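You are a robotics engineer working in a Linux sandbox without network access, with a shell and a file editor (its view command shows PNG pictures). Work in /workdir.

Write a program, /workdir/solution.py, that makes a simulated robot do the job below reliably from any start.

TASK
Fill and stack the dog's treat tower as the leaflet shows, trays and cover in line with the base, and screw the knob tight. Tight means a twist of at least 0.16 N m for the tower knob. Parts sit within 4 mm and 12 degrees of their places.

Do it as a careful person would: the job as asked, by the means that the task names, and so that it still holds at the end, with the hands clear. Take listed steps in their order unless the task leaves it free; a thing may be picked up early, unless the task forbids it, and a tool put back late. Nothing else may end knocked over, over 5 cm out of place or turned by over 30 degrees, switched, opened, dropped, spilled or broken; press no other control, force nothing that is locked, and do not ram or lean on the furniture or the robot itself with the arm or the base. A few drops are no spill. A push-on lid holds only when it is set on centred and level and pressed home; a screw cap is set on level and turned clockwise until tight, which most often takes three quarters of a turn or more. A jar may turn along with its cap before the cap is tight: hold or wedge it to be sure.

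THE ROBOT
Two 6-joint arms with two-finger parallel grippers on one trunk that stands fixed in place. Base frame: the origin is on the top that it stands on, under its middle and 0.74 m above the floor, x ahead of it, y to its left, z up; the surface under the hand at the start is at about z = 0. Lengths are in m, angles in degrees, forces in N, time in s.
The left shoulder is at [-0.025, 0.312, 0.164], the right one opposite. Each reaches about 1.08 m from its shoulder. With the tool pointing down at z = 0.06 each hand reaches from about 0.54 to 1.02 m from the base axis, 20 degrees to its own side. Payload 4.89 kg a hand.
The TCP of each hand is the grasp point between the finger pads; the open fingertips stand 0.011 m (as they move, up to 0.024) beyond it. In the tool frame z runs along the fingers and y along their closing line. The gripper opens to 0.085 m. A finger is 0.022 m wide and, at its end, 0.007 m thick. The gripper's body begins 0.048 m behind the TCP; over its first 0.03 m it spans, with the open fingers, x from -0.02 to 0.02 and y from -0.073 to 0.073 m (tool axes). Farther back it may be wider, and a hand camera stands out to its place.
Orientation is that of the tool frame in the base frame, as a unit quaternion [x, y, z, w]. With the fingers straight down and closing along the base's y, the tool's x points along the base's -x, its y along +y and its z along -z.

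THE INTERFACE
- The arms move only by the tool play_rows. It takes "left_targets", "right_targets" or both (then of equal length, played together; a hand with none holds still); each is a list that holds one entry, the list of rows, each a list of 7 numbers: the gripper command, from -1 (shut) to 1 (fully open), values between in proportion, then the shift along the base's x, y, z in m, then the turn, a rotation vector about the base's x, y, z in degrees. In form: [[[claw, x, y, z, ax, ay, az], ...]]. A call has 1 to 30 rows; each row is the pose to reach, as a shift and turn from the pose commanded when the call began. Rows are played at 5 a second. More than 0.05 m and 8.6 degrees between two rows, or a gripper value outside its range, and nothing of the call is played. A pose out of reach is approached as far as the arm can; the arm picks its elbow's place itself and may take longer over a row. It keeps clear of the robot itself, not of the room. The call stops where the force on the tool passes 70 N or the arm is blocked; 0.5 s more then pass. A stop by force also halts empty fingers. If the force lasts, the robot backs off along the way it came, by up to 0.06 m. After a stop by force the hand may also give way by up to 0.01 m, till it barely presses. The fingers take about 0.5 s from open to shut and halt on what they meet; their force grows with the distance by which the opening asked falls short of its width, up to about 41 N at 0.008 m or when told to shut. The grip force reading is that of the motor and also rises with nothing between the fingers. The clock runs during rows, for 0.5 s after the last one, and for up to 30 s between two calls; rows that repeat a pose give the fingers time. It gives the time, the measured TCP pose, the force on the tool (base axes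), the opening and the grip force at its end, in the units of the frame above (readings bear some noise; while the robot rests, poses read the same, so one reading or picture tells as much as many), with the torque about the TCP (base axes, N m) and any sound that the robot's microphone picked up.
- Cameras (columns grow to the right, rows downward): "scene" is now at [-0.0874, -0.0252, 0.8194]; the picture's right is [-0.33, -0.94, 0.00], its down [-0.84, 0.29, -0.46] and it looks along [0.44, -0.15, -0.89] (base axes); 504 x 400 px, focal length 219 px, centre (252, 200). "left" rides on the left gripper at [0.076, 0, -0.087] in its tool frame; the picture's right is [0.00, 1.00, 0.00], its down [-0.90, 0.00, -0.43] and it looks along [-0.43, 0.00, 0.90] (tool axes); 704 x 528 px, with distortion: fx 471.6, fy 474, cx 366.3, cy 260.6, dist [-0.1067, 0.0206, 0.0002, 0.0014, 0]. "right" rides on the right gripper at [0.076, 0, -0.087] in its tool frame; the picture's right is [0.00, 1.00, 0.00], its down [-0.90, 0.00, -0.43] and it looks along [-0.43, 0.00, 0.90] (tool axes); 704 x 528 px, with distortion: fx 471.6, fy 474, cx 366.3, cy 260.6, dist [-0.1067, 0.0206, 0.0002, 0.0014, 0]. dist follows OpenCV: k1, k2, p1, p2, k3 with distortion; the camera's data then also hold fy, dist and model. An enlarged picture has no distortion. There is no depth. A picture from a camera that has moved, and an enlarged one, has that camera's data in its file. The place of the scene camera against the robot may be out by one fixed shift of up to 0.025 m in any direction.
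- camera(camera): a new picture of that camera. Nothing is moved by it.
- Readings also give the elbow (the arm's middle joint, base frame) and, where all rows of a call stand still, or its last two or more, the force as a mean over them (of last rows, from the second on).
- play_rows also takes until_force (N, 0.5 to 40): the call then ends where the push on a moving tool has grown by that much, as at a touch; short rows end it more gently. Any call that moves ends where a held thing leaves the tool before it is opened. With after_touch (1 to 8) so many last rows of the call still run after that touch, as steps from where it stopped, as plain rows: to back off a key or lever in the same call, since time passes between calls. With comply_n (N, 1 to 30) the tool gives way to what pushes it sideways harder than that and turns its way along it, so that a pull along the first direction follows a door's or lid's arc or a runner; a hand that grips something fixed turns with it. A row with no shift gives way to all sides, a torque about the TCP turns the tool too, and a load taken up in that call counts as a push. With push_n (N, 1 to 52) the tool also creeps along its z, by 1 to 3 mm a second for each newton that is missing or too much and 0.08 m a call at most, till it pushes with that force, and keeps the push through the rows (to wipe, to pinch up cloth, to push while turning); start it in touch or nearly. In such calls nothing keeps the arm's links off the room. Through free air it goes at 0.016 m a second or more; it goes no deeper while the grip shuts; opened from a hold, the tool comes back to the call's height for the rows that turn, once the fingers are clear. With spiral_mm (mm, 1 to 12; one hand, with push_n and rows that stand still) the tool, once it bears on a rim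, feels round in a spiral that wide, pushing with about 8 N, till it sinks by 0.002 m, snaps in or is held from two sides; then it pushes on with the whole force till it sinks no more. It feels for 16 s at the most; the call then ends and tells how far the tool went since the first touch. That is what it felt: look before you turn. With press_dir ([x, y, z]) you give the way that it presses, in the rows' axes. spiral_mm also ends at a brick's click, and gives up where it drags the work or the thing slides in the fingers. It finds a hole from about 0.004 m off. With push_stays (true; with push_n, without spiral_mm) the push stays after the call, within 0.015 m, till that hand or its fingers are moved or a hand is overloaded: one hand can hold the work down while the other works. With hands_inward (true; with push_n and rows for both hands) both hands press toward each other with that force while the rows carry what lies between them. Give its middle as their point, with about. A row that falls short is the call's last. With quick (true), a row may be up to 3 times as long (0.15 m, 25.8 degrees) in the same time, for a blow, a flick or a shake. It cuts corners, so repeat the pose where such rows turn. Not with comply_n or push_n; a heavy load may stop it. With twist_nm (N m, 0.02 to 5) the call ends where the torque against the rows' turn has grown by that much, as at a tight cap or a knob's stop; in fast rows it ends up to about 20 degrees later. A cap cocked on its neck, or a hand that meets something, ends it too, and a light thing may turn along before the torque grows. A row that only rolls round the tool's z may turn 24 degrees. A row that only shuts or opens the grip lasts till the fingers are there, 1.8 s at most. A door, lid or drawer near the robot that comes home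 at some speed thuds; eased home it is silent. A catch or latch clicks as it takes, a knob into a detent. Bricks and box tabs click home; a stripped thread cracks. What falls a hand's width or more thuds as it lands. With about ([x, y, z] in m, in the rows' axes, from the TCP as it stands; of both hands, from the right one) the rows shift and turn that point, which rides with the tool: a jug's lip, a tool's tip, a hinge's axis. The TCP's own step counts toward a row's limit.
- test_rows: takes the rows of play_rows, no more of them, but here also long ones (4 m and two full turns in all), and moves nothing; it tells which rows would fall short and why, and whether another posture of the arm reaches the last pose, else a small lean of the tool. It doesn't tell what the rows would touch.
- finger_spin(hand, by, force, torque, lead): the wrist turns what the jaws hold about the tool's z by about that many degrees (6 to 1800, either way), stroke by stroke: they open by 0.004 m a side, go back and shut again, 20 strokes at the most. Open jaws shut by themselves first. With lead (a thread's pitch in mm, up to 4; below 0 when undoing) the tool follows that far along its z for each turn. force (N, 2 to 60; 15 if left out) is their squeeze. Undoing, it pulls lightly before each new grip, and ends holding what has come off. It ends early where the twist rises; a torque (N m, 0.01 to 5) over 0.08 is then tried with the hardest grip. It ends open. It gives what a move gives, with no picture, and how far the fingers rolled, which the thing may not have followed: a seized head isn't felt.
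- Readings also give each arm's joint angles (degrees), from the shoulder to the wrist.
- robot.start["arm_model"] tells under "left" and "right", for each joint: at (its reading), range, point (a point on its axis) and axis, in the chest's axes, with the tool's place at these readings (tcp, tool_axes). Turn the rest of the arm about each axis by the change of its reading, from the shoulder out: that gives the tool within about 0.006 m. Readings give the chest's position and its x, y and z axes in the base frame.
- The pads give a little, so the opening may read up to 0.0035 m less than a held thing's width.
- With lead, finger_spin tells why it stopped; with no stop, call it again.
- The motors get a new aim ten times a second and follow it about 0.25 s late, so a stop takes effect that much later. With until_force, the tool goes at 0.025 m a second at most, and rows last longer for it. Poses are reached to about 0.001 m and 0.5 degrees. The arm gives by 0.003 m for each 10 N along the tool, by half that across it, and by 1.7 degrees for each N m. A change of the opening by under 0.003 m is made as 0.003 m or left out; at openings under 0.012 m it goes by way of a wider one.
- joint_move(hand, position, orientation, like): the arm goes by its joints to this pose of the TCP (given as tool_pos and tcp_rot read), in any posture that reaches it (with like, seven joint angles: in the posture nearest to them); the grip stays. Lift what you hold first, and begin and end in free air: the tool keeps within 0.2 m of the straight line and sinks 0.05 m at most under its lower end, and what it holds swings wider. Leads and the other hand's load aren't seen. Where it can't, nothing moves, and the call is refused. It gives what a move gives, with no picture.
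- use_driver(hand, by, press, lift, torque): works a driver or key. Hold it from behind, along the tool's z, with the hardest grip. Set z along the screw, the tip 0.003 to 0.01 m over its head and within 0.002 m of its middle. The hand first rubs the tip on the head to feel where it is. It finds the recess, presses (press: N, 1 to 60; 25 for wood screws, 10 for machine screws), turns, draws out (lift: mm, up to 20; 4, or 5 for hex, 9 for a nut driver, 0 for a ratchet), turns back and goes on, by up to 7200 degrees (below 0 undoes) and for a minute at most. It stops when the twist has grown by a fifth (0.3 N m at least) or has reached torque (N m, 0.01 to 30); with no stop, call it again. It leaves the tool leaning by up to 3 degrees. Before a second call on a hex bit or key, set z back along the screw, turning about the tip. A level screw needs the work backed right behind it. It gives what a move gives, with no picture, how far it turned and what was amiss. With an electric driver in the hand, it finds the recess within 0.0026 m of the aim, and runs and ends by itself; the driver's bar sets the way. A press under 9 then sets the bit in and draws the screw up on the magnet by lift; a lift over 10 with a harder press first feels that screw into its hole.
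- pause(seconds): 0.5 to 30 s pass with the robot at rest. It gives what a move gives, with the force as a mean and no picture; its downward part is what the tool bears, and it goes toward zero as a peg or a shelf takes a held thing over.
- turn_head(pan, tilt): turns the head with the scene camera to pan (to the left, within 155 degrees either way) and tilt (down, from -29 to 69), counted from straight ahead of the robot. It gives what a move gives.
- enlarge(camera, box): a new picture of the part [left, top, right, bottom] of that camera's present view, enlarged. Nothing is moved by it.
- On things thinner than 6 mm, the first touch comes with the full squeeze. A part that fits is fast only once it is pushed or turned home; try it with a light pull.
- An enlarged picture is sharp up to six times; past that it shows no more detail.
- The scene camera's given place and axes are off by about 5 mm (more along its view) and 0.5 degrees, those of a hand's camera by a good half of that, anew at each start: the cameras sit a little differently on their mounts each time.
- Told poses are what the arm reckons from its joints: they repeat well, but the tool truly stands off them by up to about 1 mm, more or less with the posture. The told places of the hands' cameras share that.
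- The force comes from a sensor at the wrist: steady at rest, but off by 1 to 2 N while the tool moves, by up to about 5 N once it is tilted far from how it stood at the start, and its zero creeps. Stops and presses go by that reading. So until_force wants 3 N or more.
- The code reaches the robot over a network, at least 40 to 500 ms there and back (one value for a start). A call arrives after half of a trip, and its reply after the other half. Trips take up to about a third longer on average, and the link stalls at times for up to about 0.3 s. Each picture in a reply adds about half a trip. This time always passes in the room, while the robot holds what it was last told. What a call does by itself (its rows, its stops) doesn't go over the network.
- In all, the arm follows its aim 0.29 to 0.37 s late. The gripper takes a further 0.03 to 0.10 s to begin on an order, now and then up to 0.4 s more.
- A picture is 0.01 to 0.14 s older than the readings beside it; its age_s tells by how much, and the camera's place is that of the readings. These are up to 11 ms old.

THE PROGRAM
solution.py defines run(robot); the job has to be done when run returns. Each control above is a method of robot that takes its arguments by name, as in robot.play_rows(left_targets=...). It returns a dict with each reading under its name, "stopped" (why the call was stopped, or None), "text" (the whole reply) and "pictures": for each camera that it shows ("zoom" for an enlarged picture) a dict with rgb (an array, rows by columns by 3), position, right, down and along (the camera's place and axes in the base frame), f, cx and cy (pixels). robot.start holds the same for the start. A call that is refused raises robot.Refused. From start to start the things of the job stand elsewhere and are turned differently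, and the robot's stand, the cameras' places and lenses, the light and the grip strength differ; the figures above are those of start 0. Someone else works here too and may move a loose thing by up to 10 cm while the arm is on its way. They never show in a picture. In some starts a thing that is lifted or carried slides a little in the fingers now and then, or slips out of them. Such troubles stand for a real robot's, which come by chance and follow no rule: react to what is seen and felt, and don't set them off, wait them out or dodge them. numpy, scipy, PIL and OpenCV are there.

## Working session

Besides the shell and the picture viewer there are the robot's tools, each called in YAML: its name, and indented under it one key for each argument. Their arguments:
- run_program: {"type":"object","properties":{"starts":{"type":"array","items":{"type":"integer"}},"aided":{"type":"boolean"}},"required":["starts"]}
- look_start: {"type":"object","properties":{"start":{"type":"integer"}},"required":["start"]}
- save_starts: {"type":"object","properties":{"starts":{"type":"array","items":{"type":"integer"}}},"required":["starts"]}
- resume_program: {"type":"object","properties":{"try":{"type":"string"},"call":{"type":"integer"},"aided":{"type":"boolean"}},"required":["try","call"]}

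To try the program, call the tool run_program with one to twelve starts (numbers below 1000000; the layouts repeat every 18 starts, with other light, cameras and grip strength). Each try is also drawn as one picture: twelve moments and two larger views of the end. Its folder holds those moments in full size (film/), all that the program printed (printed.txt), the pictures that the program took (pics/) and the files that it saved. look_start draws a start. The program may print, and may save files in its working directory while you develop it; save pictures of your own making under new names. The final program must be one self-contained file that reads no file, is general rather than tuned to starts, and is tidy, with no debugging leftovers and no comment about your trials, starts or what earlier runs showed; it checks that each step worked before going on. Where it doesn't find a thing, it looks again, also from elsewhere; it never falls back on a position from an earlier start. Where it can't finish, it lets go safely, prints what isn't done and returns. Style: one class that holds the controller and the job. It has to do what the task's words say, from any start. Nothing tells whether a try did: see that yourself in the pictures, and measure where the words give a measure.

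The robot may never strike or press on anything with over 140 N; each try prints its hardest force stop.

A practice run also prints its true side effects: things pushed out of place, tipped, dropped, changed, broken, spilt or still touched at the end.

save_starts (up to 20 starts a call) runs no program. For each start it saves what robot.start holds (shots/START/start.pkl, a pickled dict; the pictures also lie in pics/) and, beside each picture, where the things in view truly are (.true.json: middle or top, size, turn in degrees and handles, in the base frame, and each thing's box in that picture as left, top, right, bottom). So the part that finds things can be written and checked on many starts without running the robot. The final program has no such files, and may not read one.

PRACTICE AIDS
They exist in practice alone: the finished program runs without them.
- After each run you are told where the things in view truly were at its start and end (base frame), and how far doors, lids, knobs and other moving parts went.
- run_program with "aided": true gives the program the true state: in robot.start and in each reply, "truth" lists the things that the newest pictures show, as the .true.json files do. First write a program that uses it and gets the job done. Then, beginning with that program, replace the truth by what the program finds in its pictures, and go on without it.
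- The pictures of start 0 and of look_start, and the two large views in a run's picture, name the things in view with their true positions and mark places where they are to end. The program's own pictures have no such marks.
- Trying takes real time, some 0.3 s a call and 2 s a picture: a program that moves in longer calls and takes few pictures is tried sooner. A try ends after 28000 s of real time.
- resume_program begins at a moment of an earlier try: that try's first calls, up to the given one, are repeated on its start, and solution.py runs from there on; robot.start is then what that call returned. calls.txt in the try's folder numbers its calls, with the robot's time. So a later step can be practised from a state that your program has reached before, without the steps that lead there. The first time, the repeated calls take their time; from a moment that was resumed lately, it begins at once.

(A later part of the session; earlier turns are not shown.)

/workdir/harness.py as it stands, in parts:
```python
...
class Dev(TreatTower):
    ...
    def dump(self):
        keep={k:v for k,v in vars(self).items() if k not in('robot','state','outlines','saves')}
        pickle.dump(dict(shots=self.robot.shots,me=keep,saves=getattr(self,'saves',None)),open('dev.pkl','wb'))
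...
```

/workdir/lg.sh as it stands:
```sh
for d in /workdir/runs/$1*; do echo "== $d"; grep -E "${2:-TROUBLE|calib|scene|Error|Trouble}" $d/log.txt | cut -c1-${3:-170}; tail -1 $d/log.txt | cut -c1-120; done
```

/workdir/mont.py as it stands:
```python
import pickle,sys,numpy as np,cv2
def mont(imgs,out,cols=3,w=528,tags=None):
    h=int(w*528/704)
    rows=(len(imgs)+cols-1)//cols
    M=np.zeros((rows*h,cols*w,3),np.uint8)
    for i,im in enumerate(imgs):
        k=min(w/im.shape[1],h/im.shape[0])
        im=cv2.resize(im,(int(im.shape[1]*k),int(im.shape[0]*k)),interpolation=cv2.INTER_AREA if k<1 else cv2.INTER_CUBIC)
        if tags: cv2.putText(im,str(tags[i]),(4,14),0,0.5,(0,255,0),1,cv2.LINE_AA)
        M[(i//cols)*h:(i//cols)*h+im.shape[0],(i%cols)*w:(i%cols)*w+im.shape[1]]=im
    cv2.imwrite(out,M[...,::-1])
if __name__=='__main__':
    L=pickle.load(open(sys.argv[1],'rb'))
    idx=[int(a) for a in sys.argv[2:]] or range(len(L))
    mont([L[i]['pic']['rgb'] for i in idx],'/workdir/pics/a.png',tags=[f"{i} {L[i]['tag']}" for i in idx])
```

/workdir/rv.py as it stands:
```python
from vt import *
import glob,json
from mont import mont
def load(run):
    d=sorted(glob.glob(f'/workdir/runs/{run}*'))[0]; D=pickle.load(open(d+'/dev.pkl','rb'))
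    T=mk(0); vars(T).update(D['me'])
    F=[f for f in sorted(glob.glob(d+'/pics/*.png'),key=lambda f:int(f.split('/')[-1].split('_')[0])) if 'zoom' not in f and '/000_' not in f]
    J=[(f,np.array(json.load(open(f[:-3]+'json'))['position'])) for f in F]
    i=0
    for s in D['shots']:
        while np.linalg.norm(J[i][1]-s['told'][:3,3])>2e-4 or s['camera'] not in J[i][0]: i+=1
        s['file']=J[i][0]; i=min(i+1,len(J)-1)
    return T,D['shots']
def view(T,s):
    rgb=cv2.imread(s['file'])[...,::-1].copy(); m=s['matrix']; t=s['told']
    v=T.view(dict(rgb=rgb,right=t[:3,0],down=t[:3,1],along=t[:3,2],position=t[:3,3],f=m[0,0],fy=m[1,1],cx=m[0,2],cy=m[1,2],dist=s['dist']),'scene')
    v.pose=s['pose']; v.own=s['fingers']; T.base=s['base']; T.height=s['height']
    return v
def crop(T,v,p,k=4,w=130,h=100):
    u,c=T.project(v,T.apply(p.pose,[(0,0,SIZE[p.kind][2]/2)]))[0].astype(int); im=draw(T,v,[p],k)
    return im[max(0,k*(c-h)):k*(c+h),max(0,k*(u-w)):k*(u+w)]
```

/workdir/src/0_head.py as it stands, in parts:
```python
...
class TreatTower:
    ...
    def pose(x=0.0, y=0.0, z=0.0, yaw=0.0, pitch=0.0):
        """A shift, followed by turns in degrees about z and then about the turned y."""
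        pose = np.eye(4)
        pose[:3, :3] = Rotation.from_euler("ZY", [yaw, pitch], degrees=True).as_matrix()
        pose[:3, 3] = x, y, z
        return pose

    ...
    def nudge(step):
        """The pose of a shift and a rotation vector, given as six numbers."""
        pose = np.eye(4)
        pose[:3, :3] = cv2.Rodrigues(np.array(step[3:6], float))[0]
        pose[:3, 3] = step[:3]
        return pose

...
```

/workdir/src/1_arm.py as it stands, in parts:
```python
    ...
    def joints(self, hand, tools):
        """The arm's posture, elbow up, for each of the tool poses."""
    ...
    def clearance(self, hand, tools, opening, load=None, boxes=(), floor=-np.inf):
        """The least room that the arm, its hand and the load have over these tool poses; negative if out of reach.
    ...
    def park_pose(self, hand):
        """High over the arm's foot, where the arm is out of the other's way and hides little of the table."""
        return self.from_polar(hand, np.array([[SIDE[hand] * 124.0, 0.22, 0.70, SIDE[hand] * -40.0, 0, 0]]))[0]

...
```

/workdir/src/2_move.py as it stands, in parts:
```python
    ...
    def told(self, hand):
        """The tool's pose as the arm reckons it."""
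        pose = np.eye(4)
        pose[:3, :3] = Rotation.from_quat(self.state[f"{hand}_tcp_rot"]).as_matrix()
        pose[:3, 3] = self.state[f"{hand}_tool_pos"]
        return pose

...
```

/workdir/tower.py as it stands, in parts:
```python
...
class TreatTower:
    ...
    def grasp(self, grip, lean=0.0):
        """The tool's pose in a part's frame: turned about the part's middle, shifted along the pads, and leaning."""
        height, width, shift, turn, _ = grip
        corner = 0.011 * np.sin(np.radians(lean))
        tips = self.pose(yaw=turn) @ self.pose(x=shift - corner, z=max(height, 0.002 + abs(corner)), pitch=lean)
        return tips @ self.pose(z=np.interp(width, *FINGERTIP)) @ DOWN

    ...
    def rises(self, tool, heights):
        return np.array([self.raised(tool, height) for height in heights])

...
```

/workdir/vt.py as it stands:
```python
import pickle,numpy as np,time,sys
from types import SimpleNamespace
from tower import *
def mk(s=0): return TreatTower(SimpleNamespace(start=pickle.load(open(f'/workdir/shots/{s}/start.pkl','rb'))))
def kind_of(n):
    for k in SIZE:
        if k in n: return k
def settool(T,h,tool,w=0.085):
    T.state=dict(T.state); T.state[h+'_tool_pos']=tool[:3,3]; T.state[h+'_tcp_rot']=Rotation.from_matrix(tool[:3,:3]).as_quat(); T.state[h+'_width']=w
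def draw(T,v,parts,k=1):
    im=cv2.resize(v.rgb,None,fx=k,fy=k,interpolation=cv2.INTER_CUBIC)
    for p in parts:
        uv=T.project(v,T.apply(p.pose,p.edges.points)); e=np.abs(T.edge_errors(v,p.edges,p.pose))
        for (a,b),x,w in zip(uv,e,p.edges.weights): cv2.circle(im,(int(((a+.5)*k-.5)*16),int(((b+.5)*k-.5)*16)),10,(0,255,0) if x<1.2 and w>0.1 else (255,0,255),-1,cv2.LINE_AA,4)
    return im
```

```bash
cd /workdir; grep -v loose runs/031_start85/log.txt | cut -c1-260 | tail -32; tail -22 runs/031_start85/calls.txt; for s in 73 74 75 76 79 80 82; do ./lg.sh 031_start$s "TROUBLE|FLIP|DONE|round|Error|upturned" 170 | sed -E 's/ c[0-9]+ / /' | head -n -1; done
```

```text
41 90s c34 calib right 8 [ 2.1 -3.7  4. ] [ 0.1  0.2 -0.2 -0.  -0. ] 0.48
59 136s c42 calib left 8 [ 3.   2.  -0.7] [ 0.3  0.1 -0.3 -0.   0.1] 0.44
59 136s c42 scene [-12.3   1.7 -21.3]
77 147s c96 plan yellow upturned tray ('left', 0.054, 48.0, 0.017, 0.016, 0.0) [205. 130. 102.]
79 187s c97 seen [-2.3 -0.5  0. ] -0.22 | err [-0.3 -1.  -0.5] 0.3
81 190s c97 seen [ 0.1 -0.2  0. ] 0.03 | err [-0.5 -0.8 -0.5] 0.3
82 193s c97 lower  [ 0.2 -0.  -0.1] [-0.4, -0.6, 1.2]
83 193s c97 seen [ 0.1 -0.2  0. ] -0.02 | err [-0.7 -0.6 -0.4] 0.3
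84 195s c97 grip 45.20 43.90
89 212s c98 lower out of reach [-1.9  1.1 48.3] [-0.2, -1.5, 0.9]
91 214s c98 FLIPPED [205. 130. 102.] [([0.311, 0.13, 0.018], 0.0, 3)]
71 149.3 s enlarge
72 149.6 s enlarge
73 149.8 s enlarge
74 150.0 s enlarge
75 150.2 s enlarge
76 150.4 s enlarge
77 150.7 s enlarge
78 187.3 s play_rows
79 187.4 s camera
80 189.6 s play_rows
81 189.8 s camera
82 193.1 s play_rows
83 193.2 s camera
84 195.1 s play_rows
85 197.0 s play_rows
86 199.1 s play_rows
87 206.2 s play_rows
88 211.4 s play_rows
89 212.5 s play_rows
90 214.3 s play_rows
91 216.0 s camera
92 217.1 s play_rows
== /workdir/runs/031_start73
78 161s plan yellow upturned tray ('left', 0.054, 48.0, 0.017, 0.016, 0.0) [160. 150. 102.]
92 237s FLIPPED [160. 150. 102.] [([0.14, 0.151, 0.012], 180.0, 180)]
111 286s TROUBLE no yellow tray lies where one was seen 69.60 [ 80.  149.  136.6]
140 356s round upturned tray 0.84 True 0 True [140.4 150.1  -0.1] 0.12 | err [ 0.3 -0.9 -0.6] 0.0
140 356s plan yellow upturned tray ('left', 0.054, 48.0, 0.02, 0.016, 0.0) [160. 150. 102.]
153 398s TROUBLE the yellow tray didn't lie flat on the table 75.60 [111.7 150.  146.3]
204 525s DONE [([0.261, -0.031, 0.036], -85.0, 0)]
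204 525s plan teal upturned tray ('left', 0.054, 48.0, 0.016, 0.016, 0.0) [400. 180. 102.]
218 561s FLIPPED [400. 180. 102.] [([0.376, 0.182, 0.012], -177.0, 180)]
238 612s TROUBLE no teal tray lies where one was seen 69.20 [317.4 179.  137.1]
268 686s round upturned tray 0.75 True 0 True [376.6 181.1  -0.1] 1.72 | err [ 0.5 -0.6 -0.6] -0.1
268 686s plan teal upturned tray ('left', 0.054, 40.0, 0.001, 0.013, 0.0) [430. 180. 102.]
281 731s TROUBLE the teal tray didn't lie flat on the table 75.60 [380.2 180.2 146. ]
311 804s round tray 0.79 False 1 False [412.3 176.3  -0.7] 2.85 | err [ 0.3 -1.1 -1.2] 0.2
330 858s DONE [([0.261, -0.031, 0.059], -85.0, 0)]
== /workdir/runs/031_start74
78 142s plan purple upturned tray ('right', 0.054, 48.0, 0.002, 0.016, 0.0) [ 205. -105.  102.]
89 199s TROUBLE0 the right hand didn't get there (out of reach)
133 298s DONE [([0.323, -0.06, 0.036], -92.0, 0)]
133 298s plan blue upturned tray ('right', 0.054, 48.0, 0.02, 0.016, 0.0) [ 205. -105.  102.]
144 324s TROUBLE0 the right hand didn't get there (out of reach)
187 424s DONE [([0.321, -0.061, 0.059], -92.0, 0)]
== /workdir/runs/031_start75
68 133s plan teal upturned tray ('left', 0.054, 48.0, 0.02, 0.016, 0.0) [335. 200. 102.]
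83 204s FLIPPED [335. 200. 102.] [([0.339, 0.174, 0.012], 88.0, 180)]
103 256s TROUBLE no teal tray lies where one was seen 69.60 [337.1 231.3 136.6]
133 327s round upturned tray 0.90 True 0 True [338.9 173.1   0. ] 0.09 | err [-0.1 -0.9 -0.5] -0.6
133 327s plan teal upturned tray ('left', 0.054, 48.0, 0.02, 0.016, 0.0) [335. 260. 102.]
147 371s TROUBLE the teal tray didn't lie flat on the table 75.60 [334.9 212.2 145.6]
178 444s round tray 0.83 False 1 False [338.4 231.3  -0. ] 0.53 | err [ 0.5 -0.7 -0.5] -0.8
201 509s DONE [([0.184, -0.123, 0.036], -9.0, 0)]
201 509s plan yellow upturned tray ('left', 0.054, 40.0, -0.0, 0.006, 0.0) [235. 120. 102.]
209 525s TROUBLE0 the yellow upturned tray didn't come up
250 620s DONE [([0.185, -0.122, 0.059], -9.0, 0)]
== /workdir/runs/031_start76
78 150s plan blue upturned tray ('right', 0.054, 48.0, 0.017, 0.016, 0.0) [ 505. -225.  102.]
93 220s FLIPPED [ 505. -225.  102.] [([0.485, -0.222, 0.012], -179.0, 180)]
114 269s TROUBLE no blue tray lies where one was seen 69.30 [ 426.9 -221.7  136.3]
144 336s round upturned tray 0.84 True 0 True [ 483.5 -221.4    0.1] 0.33 | err [-1.4  0.6 -0.4] 0.2
144 336s plan blue upturned tray ('right', 0.054, 40.0, 0.019, 0.016, 0.0) [ 535. -195.  102.]
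157 374s TROUBLE the blue tray didn't lie flat on the table 75.60 [ 486.2 -195.2  144.7]
188 443s round tray 0.88 False 1 False [ 502.8 -183.     0.4] 0.14 | err [-1.2  0.  -0.1] -0.5
213 511s DONE [([0.34, 0.05, 0.036], 82.0, 0)]
213 511s plan purple upturned tray ('right', 0.054, 40.0, 0.018, 0.013, 0.0) [ 385. -165.  102.]
229 554s FLIPPED [ 385. -165.  102.] [([0.369, -0.165, 0.012], -2.0, 180)]
248 601s TROUBLE no purple tray lies where one was seen 69.30 [ 312.  -161.6  136.9]
277 666s round upturned tray 0.77 True 0 True [ 367.2 -164.8    0.2] 0.45 | err [-1.8  0.1 -0.3] 0.0
277 666s plan purple upturned tray ('right', 0.054, 40.0, 0.02, 0.016, 0.0) [ 445. -165.  102.]
290 704s TROUBLE the purple tray didn't lie flat on the table 75.60 [ 396.8 -164.9  145.1]
320 771s round tray 0.75 False 1 False [ 428.4 -165.6   -0.4] 0.13 | err [-1.5  0.4 -0.9] 0.1
341 823s DONE [([0.34, 0.051, 0.059], -98.0, 0)]
== /workdir/runs/031_start79
78 161s plan teal upturned tray ('left', 0.054, 48.0, 0.02, 0.016, 0.0) [205. 140. 102.]
90 230s TROUBLE0 the left hand didn't get there (out of reach)
134 345s DONE [([0.333, 0.123, 0.036], -92.0, 0)]
134 345s plan yellow upturned tray ('left', 0.054, 48.0, 0.02, 0.016, 0.0) [205. 140. 102.]
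145 375s TROUBLE0 the left hand didn't get there (out of reach)
188 484s DONE [([0.333, 0.123, 0.059], 88.0, 0)]
== /workdir/runs/031_start80
78 156s plan blue upturned tray ('right', 0.054, 48.0, 0.02, 0.016, 0.0) [ 205. -125.  102.]
89 220s TROUBLE0 the right hand didn't get there (out of reach)
132 326s DONE [([0.313, -0.121, 0.036], -85.0, 0)]
132 326s plan purple upturned tray ('right', 0.054, 48.0, 0.02, 0.016, 0.0) [ 205. -125.  102.]
144 360s TROUBLE0 the right hand didn't get there (out of reach)
189 477s DONE [([0.313, -0.121, 0.059], 95.0, 0)]
== /workdir/runs/031_start82
75 141s plan purple upturned tray ('right', 0.054, 48.0, 0.02, 0.016, 0.0) [395. 165. 102.]
89 208s FLIPPED [395. 165. 102.] [([0.396, 0.136, 0.012], 91.0, 180)]
109 256s TROUBLE no purple tray lies where one was seen 69.20 [397.   77.5 137.2]
139 320s round upturned tray 0.84 True 0 True [397.9 136.8  -0.2] 2.62 | err [ 1.4  0.7 -0.7] 0.4
139 320s plan purple upturned tray ('right', 0.0, 0.0, 0.02, 0.016, 0.0) [395.  85.   0.]
152 356s TROUBLE the purple tray didn't lie flat on the table 75.60 [394.8  85.4  90.7]
182 419s round upturned tray 0.91 True 1 False [396.3  86.2   0.1] 0.59 | err [ 1.2  0.2 -0.4] 0.2
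182 419s plan purple upturned tray ('right', 0.054, 40.0, 0.02, 0.016, 0.0) [395. 165. 102.]
196 459s TROUBLE the purple tray didn't lie flat on the table 75.20 [394.9 116.1 146.8]
251 588s DONE [([0.219, -0.096, 0.036], -166.0, 0)]
251 588s plan blue upturned tray ('right', 0.054, 40.0, 0.02, 0.016, 0.0) [395. 165. 102.]
268 632s FLIPPED [395. 165. 102.] [([0.394, 0.148, 0.012], 90.0, 180)]
288 680s TROUBLE no blue tray lies where one was seen 69.20 [394.8  90.9 136.2]
318 744s round upturned tray 0.79 True 0 True [395.6 148.1   0.6] 1.09 | err [1.4 0.1 0.1] -0.4
318 744s plan blue upturned tray ('right', 0.054, 40.0, 0.017, 0.016, 0.0) [395. 165. 102.]
322 758s TROUBLE no blue upturned tray lies where one was seen 69.20 [394.9  86.9  57.5]
354 828s round upturned tray 0.79 True 1 False [362.8  76.6   1.4] 0.14 | err [0.8 0.6 0.9] -0.4
354 828s plan blue upturned tray ('right', 0.054, 48.0, -0.002, 0.016, 0.0) [395. 165. 102.]
367 868s TROUBLE the blue tray didn't lie flat on the table 75.20 [395.  116.9 146.1]
397 931s round tray 0.86 False 1 False [396.  139.5   0.9] 1.08 | err [0.8 0.5 0.4] 0.1
420 996s DONE [([0.219, -0.096, 0.059], -166.0, 0)]
```

View /workdir/runs/031_start85/film.png

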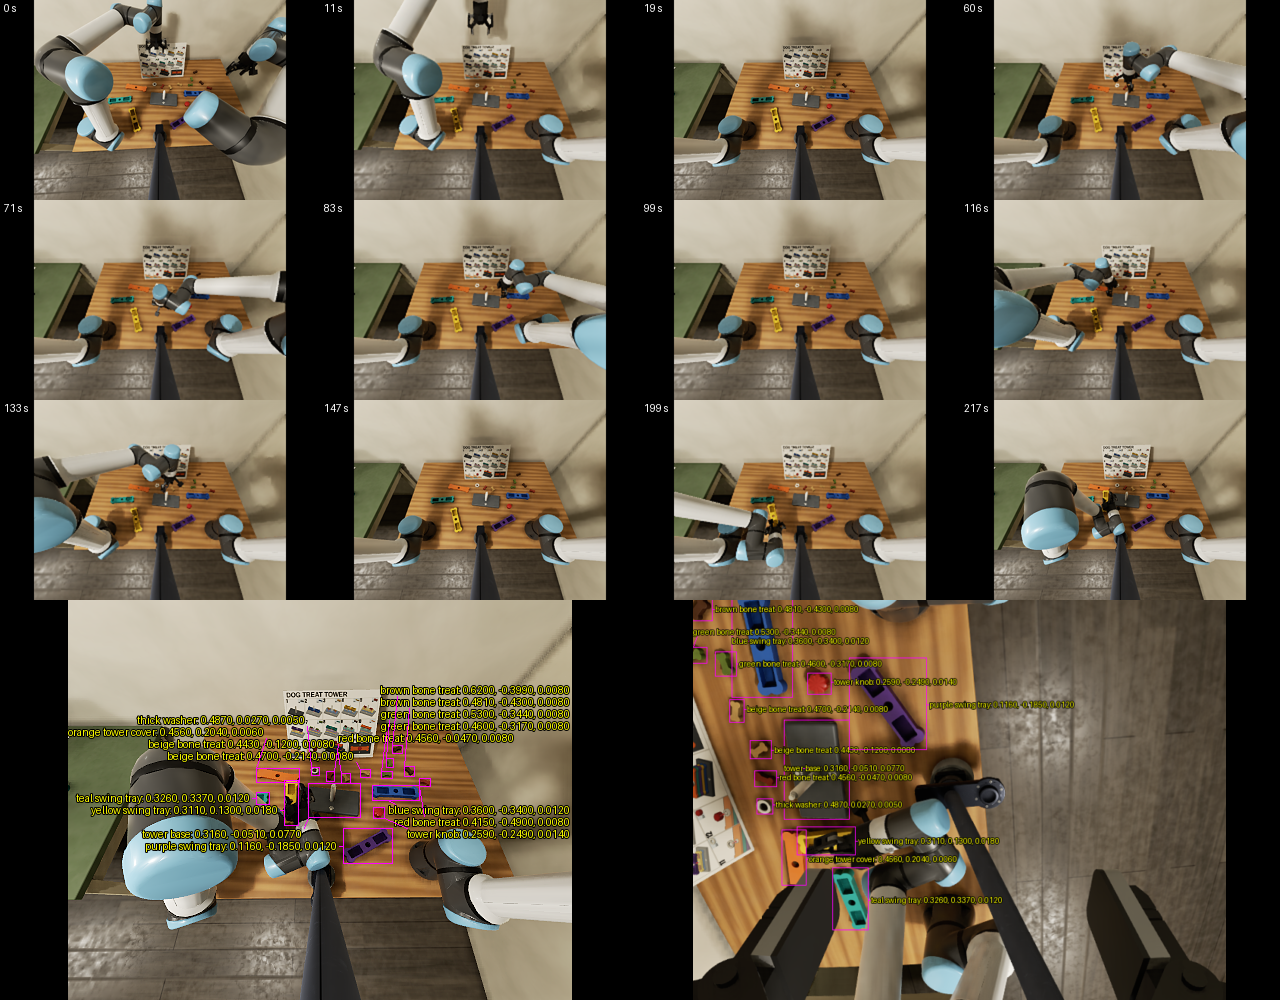

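```bash
cd /workdir && cat > solution.py <<'EOF'
import sys; sys.path.insert(0,'/workdir')
from tower import *
import pickle
np.set_printoptions(precision=3,suppress=True,linewidth=200)
def run(robot):
    s=robot.start; pickle.dump({k:v for k,v in s.items() if k!='pictures'},open('/workdir/st85.pkl','wb'))
    print(s['left_joint angles'],s['left_elbow'],s['left_tool_pos'],s['left_tcp_rot'])
EOF
cat runs/031_start85/printed.txt | head -3
```

```text
Stopped because the left hand didn't get there (stopped in row 2 (left hand): the arm was blocked (arm near the robot's body); the commanded pose is now the measured one).
Not done: yellow tray, beige treat, beige treat, teal tray, red treat, red treat, blue tray, green treat, green treat, purple tray, brown treat, brown treat, orange cover, white washer, red knob
```

resume_program:
  try: "031_start85"
  call: 90

```text
start 85: the program ran to its end; ended at 216 s after 0 calls; force stops 1, the hardest at 457 N; side effects: pressed on the robot itself with the arm or base; picture: runs/032_start85/film.png
truly, at the start (base frame, m): tower base middle [0.316, -0.051, 0.077], turned -97.0 degrees; blue swing tray middle [0.36, -0.34, 0.012], turned -93.0 degrees; beige bone treat middle [0.47, -0.214, 0.008], turned 68.0 degrees; beige bone treat middle [0.443, -0.12, 0.008], turned 24.0 degrees; yellow swing tray middle [0.145, 0.197, 0.012], turned -162.0 degrees; red bone treat middle [0.456, -0.047, 0.008], turned -31.0 degrees; red bone treat middle [0.415, -0.49, 0.008], turned -115.0 degrees; purple swing tray middle [0.116, -0.185, 0.012], turned 117.0 degrees; green bone treat middle [0.46, -0.317, 0.008], turned 96.0 degrees; green bone treat middle [0.53, -0.344, 0.008], turned -177.0 degrees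; teal swing tray middle [0.326, 0.337, 0.012], turned 94.0 degrees; brown bone treat middle [0.481, -0.43, 0.008], turned -147.0 degrees; brown bone treat middle [0.62, -0.399, 0.008], turned 115.0 degrees; orange tower cover middle [0.455, 0.204, 0.006], turned 76.0 degrees; thick washer middle [0.487, 0.027, 0.005], turned -153.0 degrees; tower knob middle [0.259, -0.249, 0.014], turned 26.0 degrees
truly, at the end (base frame, m): tower base middle [0.316, -0.051, 0.077], turned -97.0 degrees; blue swing tray middle [0.36, -0.34, 0.012], turned -93.0 degrees; beige bone treat middle [0.47, -0.214, 0.008], turned 68.0 degrees; beige bone treat middle [0.443, -0.12, 0.008], turned 24.0 degrees; yellow swing tray middle [0.311, 0.13, 0.018], turned 0.0 degrees; red bone treat middle [0.456, -0.047, 0.008], turned -31.0 degrees; red bone treat middle [0.415, -0.49, 0.008], turned -115.0 degrees; purple swing tray middle [0.116, -0.185, 0.012], turned 117.0 degrees; green bone treat middle [0.46, -0.317, 0.008], turned 96.0 degrees; green bone treat middle [0.53, -0.344, 0.008], turned -177.0 degrees; teal swing tray middle [0.326, 0.337, 0.012], turned 94.0 degrees; brown bone treat middle [0.481, -0.43, 0.008], turned -147.0 degrees; brown bone treat middle [0.62, -0.399, 0.008], turned 115.0 degrees; orange tower cover middle [0.456, 0.204, 0.006], turned 77.0 degrees; thick washer middle [0.487, 0.027, 0.005], turned -153.0 degrees; tower knob middle [0.259, -0.249, 0.014], turned 26.0 degrees
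[81.4, 12.7, 0.0, 143.8, 166.0, 172.4, 100.0] [0.067, 0.3261, 0.5789] [0.2181, 0.0853, 0.2042] [-0.175, 0.731, -0.07, 0.656]
```

```bash
cd /workdir && python3 - <<'EOF'
from rv import *
np.set_printoptions(precision=2,suppress=True,linewidth=200)
T=mk(0); m=T.robot.start['arm_model']
for h in SIDE: print(h,m[h]['at'],m[h]['range'])
def angles(T,hand,tools):
    a=T.joints(hand,tools); f=a.wrist-a.elbow; f/=np.linalg.norm(f,axis=1)[:,None]
    w1=np.degrees(np.arctan2(np.sum(np.cross(f,a.link)*a.aside,1)*SIDE[hand],np.sum(f*a.link,1)))
    w2=np.degrees(np.arccos(np.sum(tools[:,:3,2]*a.aside,1)))
    u=a.elbow-a.shoulder; bend=np.degrees(np.arccos(np.sum(u*f,1)/UPPER_ARM))
    return np.c_[a.heading,np.degrees(np.arccos(u[:,2]/UPPER_ARM)),bend,w1,w2,a.roll]
for h in SIDE: print(angles(T,h,T.told(h)[None]),T.state[h+'_joint angles'])
tilt,grip=TOPPLE['upturned tray']
for hand,x,y,yaw,lean,ok in (('left',.285,.13,180,48,0),('right',.285,-.105,180,48,0),('left',.285,.14,180,48,0),('right',.285,-.125,180,48,0),('left',.08,.15,0,48,1),('left',.32,.18,0,48,1),('left',.335,.12,90,48,1),('right',.425,-.225,0,48,1),('right',.305,-.165,0,40,1),('right',.395,.085,90,48,1)):
    t=T.pose(x,y,0,yaw)@T.nudge(tilt)@T.grasp(grip,lean); print(ok,hand,t[:3,3],angles(T,hand,T.rises(t,(0,0.045)))[0])
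EOF
```

```text
left [38.17, 19.23, 0.0, 81.08, 100.31, 90.01, 38.15] [[-170.0, 170.0], [-95.0, 112.0], [0.0, 0.0], [2.0, 164.0], [-66.0, 273.0], [-170.0, 170.0], [-175.0, 175.0]]
right [-37.98, -20.99, 0.0, 105.6, 84.75, 90.14, -38.0] [[-170.0, 170.0], [-95.0, 112.0], [0.0, 0.0], [2.0, 164.0], [-66.0, 273.0], [-170.0, 170.0], [-175.0, 175.0]]
[[-38.17  19.25  81.03 -10.28  90.   -38.17]] [38.2, 19.2, 0.0, 81.1, 100.3, 90.0, 38.2]
[[-37.96  21.   105.62   5.24  90.18 -37.96]] [-38.0, -21.0, 0.0, 105.6, 84.7, 90.1, -38.0]
0 left [0.25 0.13 0.15] [-19.58  18.03 108.44  28.85  72.09 171.96]
0 right [ 0.25 -0.1   0.15] [  22.28   19.73  106.07   29.13   69.64 -170.75]
0 left [0.25 0.14 0.15] [-18.47  17.38 109.34  28.74  73.1  172.44]
0 right [ 0.25 -0.12  0.15] [  20.13   18.37  107.98   28.9    71.59 -171.71]
1 left [0.11 0.15 0.15] [ -97.43    5.46  148.74  -36.65  155.5  -108.18]
1 left [0.35 0.18 0.15] [ -41.39   25.01  157.73 -152.75  127.36  -19.3 ]
1 left [0.34 0.15 0.15] [ -46.93   23.9   100.65   24.8   128.81 -159.62]
1 right [ 0.46 -0.23  0.15] [  17.36   26.27  154.39 -156.26  105.89    7.08]
1 right [ 0.34 -0.17  0.15] [  49.23   36.86  153.82 -167.8   136.89   17.12]
1 right [0.4  0.12 0.15] [  26.25   30.03  126.36 -112.01   34.61  -38.85]
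```

```bash
cd /workdir && python3 - <<'EOF'
from rv import *
np.set_printoptions(precision=2,suppress=True,linewidth=200)
T=mk(0)
for h in SIDE: T.rest[h]=T.park_pose(h)
def angles(T,hand,tools):
    a=T.joints(hand,tools); f=a.wrist-a.elbow; f/=np.linalg.norm(f,axis=1)[:,None]
    w1=np.degrees(np.arctan2(np.sum(np.cross(f,a.link)*a.aside,1)*SIDE[hand],np.sum(f*a.link,1)))
    w2=np.degrees(np.arccos(np.sum(tools[:,:3,2]*a.aside,1)))
    u=a.elbow-a.shoulder; bend=np.degrees(np.arccos(np.sum(u*f,1)/UPPER_ARM))
    return np.c_[a.heading,np.degrees(np.arccos(u[:,2]/UPPER_ARM)),bend,90-w1,w2,a.roll]
tilt,grip=TOPPLE['upturned tray']
for hand,x,y,yaw,lean,ok in (('left',.125,.13,0,48,0),('right',.125,-.105,0,48,0),('left',.125,.14,0,48,0),('right',.125,-.125,0,48,0)):
    t=T.pose(x,y,0,yaw)@T.nudge(tilt)@T.grasp(grip,lean); print(ok,hand,t[:3,3],angles(T,hand,T.rises(t,(0,0.045))), T.clearance(hand,t[None],0.055), T.gaps*1e3)
st=pickle.load(open('st85.pkl','rb')); T.state=st; print(angles(T,'left',T.told('left')[None]),st['left_joint angles'],st['text'][:600])
EOF
```

```text
0 left [0.16 0.13 0.15] [[-88.28   1.73 152.   157.69 156.53 -85.68]
 [-88.28   8.62 148.99 144.33 156.53 -85.68]] 0.018850118005396946 [386.09  43.24  18.85    inf  89.56 153.88    inf    inf  77.04  64.16  54.   260.37]
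0 right [ 0.16 -0.1   0.15] [[ 88.42   4.66 148.48 156.79 156.54  86.03]
 [ 88.42   4.72 145.74 144.66 156.54  86.03]] 0.018978935839980768 [361.66  63.37  18.98    inf  89.56 153.88    inf    inf  56.7   51.82  29.   240.53]
0 left [0.16 0.14 0.15] [[-88.22   0.48 153.39 157.97 156.53 -85.53]
 [-88.22  10.3  150.25 144.06 156.53 -85.53]] 0.01879303742818901 [395.88  35.32  18.79    inf  89.56 153.88    inf    inf  85.74  70.54  64.   268.96]
0 right [ 0.16 -0.12  0.15] [[ 88.31   2.34 151.3  157.53 156.53  85.76]
 [ 88.31   7.81 148.34 144.43 156.53  85.76]] 0.018877399857939917 [381.2   47.23  18.88    inf  89.56 153.88    inf    inf  72.8   61.24  49.   256.22]
[[-81.34  12.89 143.67 166.31 172.44 -99.71]] [81.4, 12.7, 0.0, 143.8, 166.0, 172.4, 100.0] time_s: 214.3
left_tool_pos: [0.2181, 0.0853, 0.2042]
left_tcp_rot: [-0.175, 0.731, -0.07, 0.656]
left_contact_force: [196.1, -272.0, 110.1]
left_mean force: [8.17, -15.61, -13.85]
left_ft_torque: [3.19, 9.0, 15.4]
left_width: 0.0657
left_gripper_force: 0.0
left_joint angles: [81.4, 12.7, 0.0, 143.8, 166.0, 172.4, 100.0]
left_elbow: [0.067, 0.3261, 0.5789]
right_tool_pos: [-0.0619, -0.2386, 0.6994]
right_tcp_rot: [-0.672, 0.741, 0.001, 0.001]
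right_contact_force: [2.1, 0.7, -1.7]
right_mean force: [-0.39, 0.41, -0.2]
right_ft_torque: [-0.08, 0.18, 0.0]
right_width: 0.0852
right_gripper_force: 
```

```bash
cd /workdir && cat > solution.py <<'EOF'
import sys; sys.path.insert(0,'/workdir')
from tower import *
import pickle
def run(robot):
    s=robot.start
    print([k for k in s if not k.startswith(('left','right'))])
    print([l for l in s['text'].splitlines() if not l.startswith(('right','chest','head'))])
    for c in (0.06,0.06,0.8):
        s=robot.test_rows(left_targets=[[[c,0,0,0,0,0,0]]]); print(s['text'][:400])
        break
    s=robot.play_rows(left_targets=[[[-1,0,0,0,0,0,0]]*3]);print([l for l in s['text'].splitlines() if not l.startswith(('right','chest','head'))])
EOF
```

```text
(no output)
```

resume_program:
  try: "031_start85"
  call: 89

```text
start 85: the program ran to its end; ended at 214 s after 2 calls; force stops 0; side effects: tower yellow is still touched; picture: runs/033_start85/film.png
truly, at the start (base frame, m): tower base middle [0.316, -0.051, 0.077], turned -97.0 degrees; blue swing tray middle [0.36, -0.34, 0.012], turned -93.0 degrees; beige bone treat middle [0.47, -0.214, 0.008], turned 68.0 degrees; beige bone treat middle [0.443, -0.12, 0.008], turned 24.0 degrees; yellow swing tray middle [0.145, 0.197, 0.012], turned -162.0 degrees; red bone treat middle [0.456, -0.047, 0.008], turned -31.0 degrees; red bone treat middle [0.415, -0.49, 0.008], turned -115.0 degrees; purple swing tray middle [0.116, -0.185, 0.012], turned 117.0 degrees; green bone treat middle [0.46, -0.317, 0.008], turned 96.0 degrees; green bone treat middle [0.53, -0.344, 0.008], turned -177.0 degrees; teal swing tray middle [0.326, 0.337, 0.012], turned 94.0 degrees; brown bone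 treat middle [0.481, -0.43, 0.008], turned -147.0 degrees; brown bone treat middle [0.62, -0.399, 0.008], turned 115.0 degrees; orange tower cover middle [0.455, 0.204, 0.006], turned 76.0 degrees; thick washer middle [0.487, 0.027, 0.005], turned -153.0 degrees; tower knob middle [0.259, -0.249, 0.014], turned 26.0 degrees
truly, at the end (base frame, m): tower base middle [0.316, -0.051, 0.077], turned -97.0 degrees; blue swing tray middle [0.36, -0.34, 0.012], turned -93.0 degrees; beige bone treat middle [0.47, -0.214, 0.008], turned 68.0 degrees; beige bone treat middle [0.443, -0.12, 0.008], turned 24.0 degrees; yellow swing tray middle [0.191, 0.128, 0.144], turned 175.0 degrees; red bone treat middle [0.456, -0.047, 0.008], turned -31.0 degrees; red bone treat middle [0.415, -0.49, 0.008], turned -115.0 degrees; purple swing tray middle [0.116, -0.185, 0.012], turned 117.0 degrees; green bone treat middle [0.46, -0.317, 0.008], turned 96.0 degrees; green bone treat middle [0.53, -0.344, 0.008], turned -177.0 degrees; teal swing tray middle [0.326, 0.337, 0.012], turned 94.0 degrees; brown bone treat middle [0.481, -0.43, 0.008], turned -147.0 degrees; brown bone treat middle [0.62, -0.399, 0.008], turned 115.0 degrees; orange tower cover middle [0.455, 0.204, 0.006], turned 76.0 degrees; thick washer middle [0.487, 0.027, 0.005], turned -153.0 degrees; tower knob middle [0.259, -0.249, 0.014], turned 26.0 degrees
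['stopped', 'text', 'time_s', 'chest position', 'chest axes', 'head pan, tilt', 'pictures', 'arm_model']
['time_s: 212.5', 'left_tool_pos: [0.1547, 0.1309, 0.1943]', 'left_tcp_rot: [0.033, 0.849, -0.02, 0.527]', 'left_contact_force: [-0.2, -1.5, 0.9]', 'left_ft_torque: [0.08, 0.25, 0.2]', 'left_width: 0.0452', 'left_gripper_force: 44.2', 'left_joint angles: [87.3, -10.6, 0.0, 151.4, 154.8, 152.7, 74.4]', 'left_elbow: [0.0491, 0.498, 0.582]', "left hand out of reach, approached as far as the arm can: row 2 (row 2: the arm would meet the robot's body; short by 0.005 m and 0.0 degrees)", "left joints allow a turn about the tool's z of: [250.0, -100.0]"]
every row is in reach
['time_s: 214.0', 'left_tool_pos: [0.1548, 0.131, 0.1942]', 'left_tcp_rot: [0.033, 0.849, -0.02, 0.527]', 'left_contact_force: [-0.4, -1.3, 1.0]', 'left_mean force: [-0.17, -1.31, 0.76]', 'left_ft_torque: [0.08, 0.25, 0.16]', 'left_width: 0.0452', 'left_gripper_force: 43.2', 'left_joint angles: [87.3, -10.6, 0.0, 151.5, 154.8, 152.7, 74.4]', 'left_elbow: [0.0491, 0.498, 0.582]', "left joints allow a turn about the tool's z of: [250.0, -100.0]"]
```

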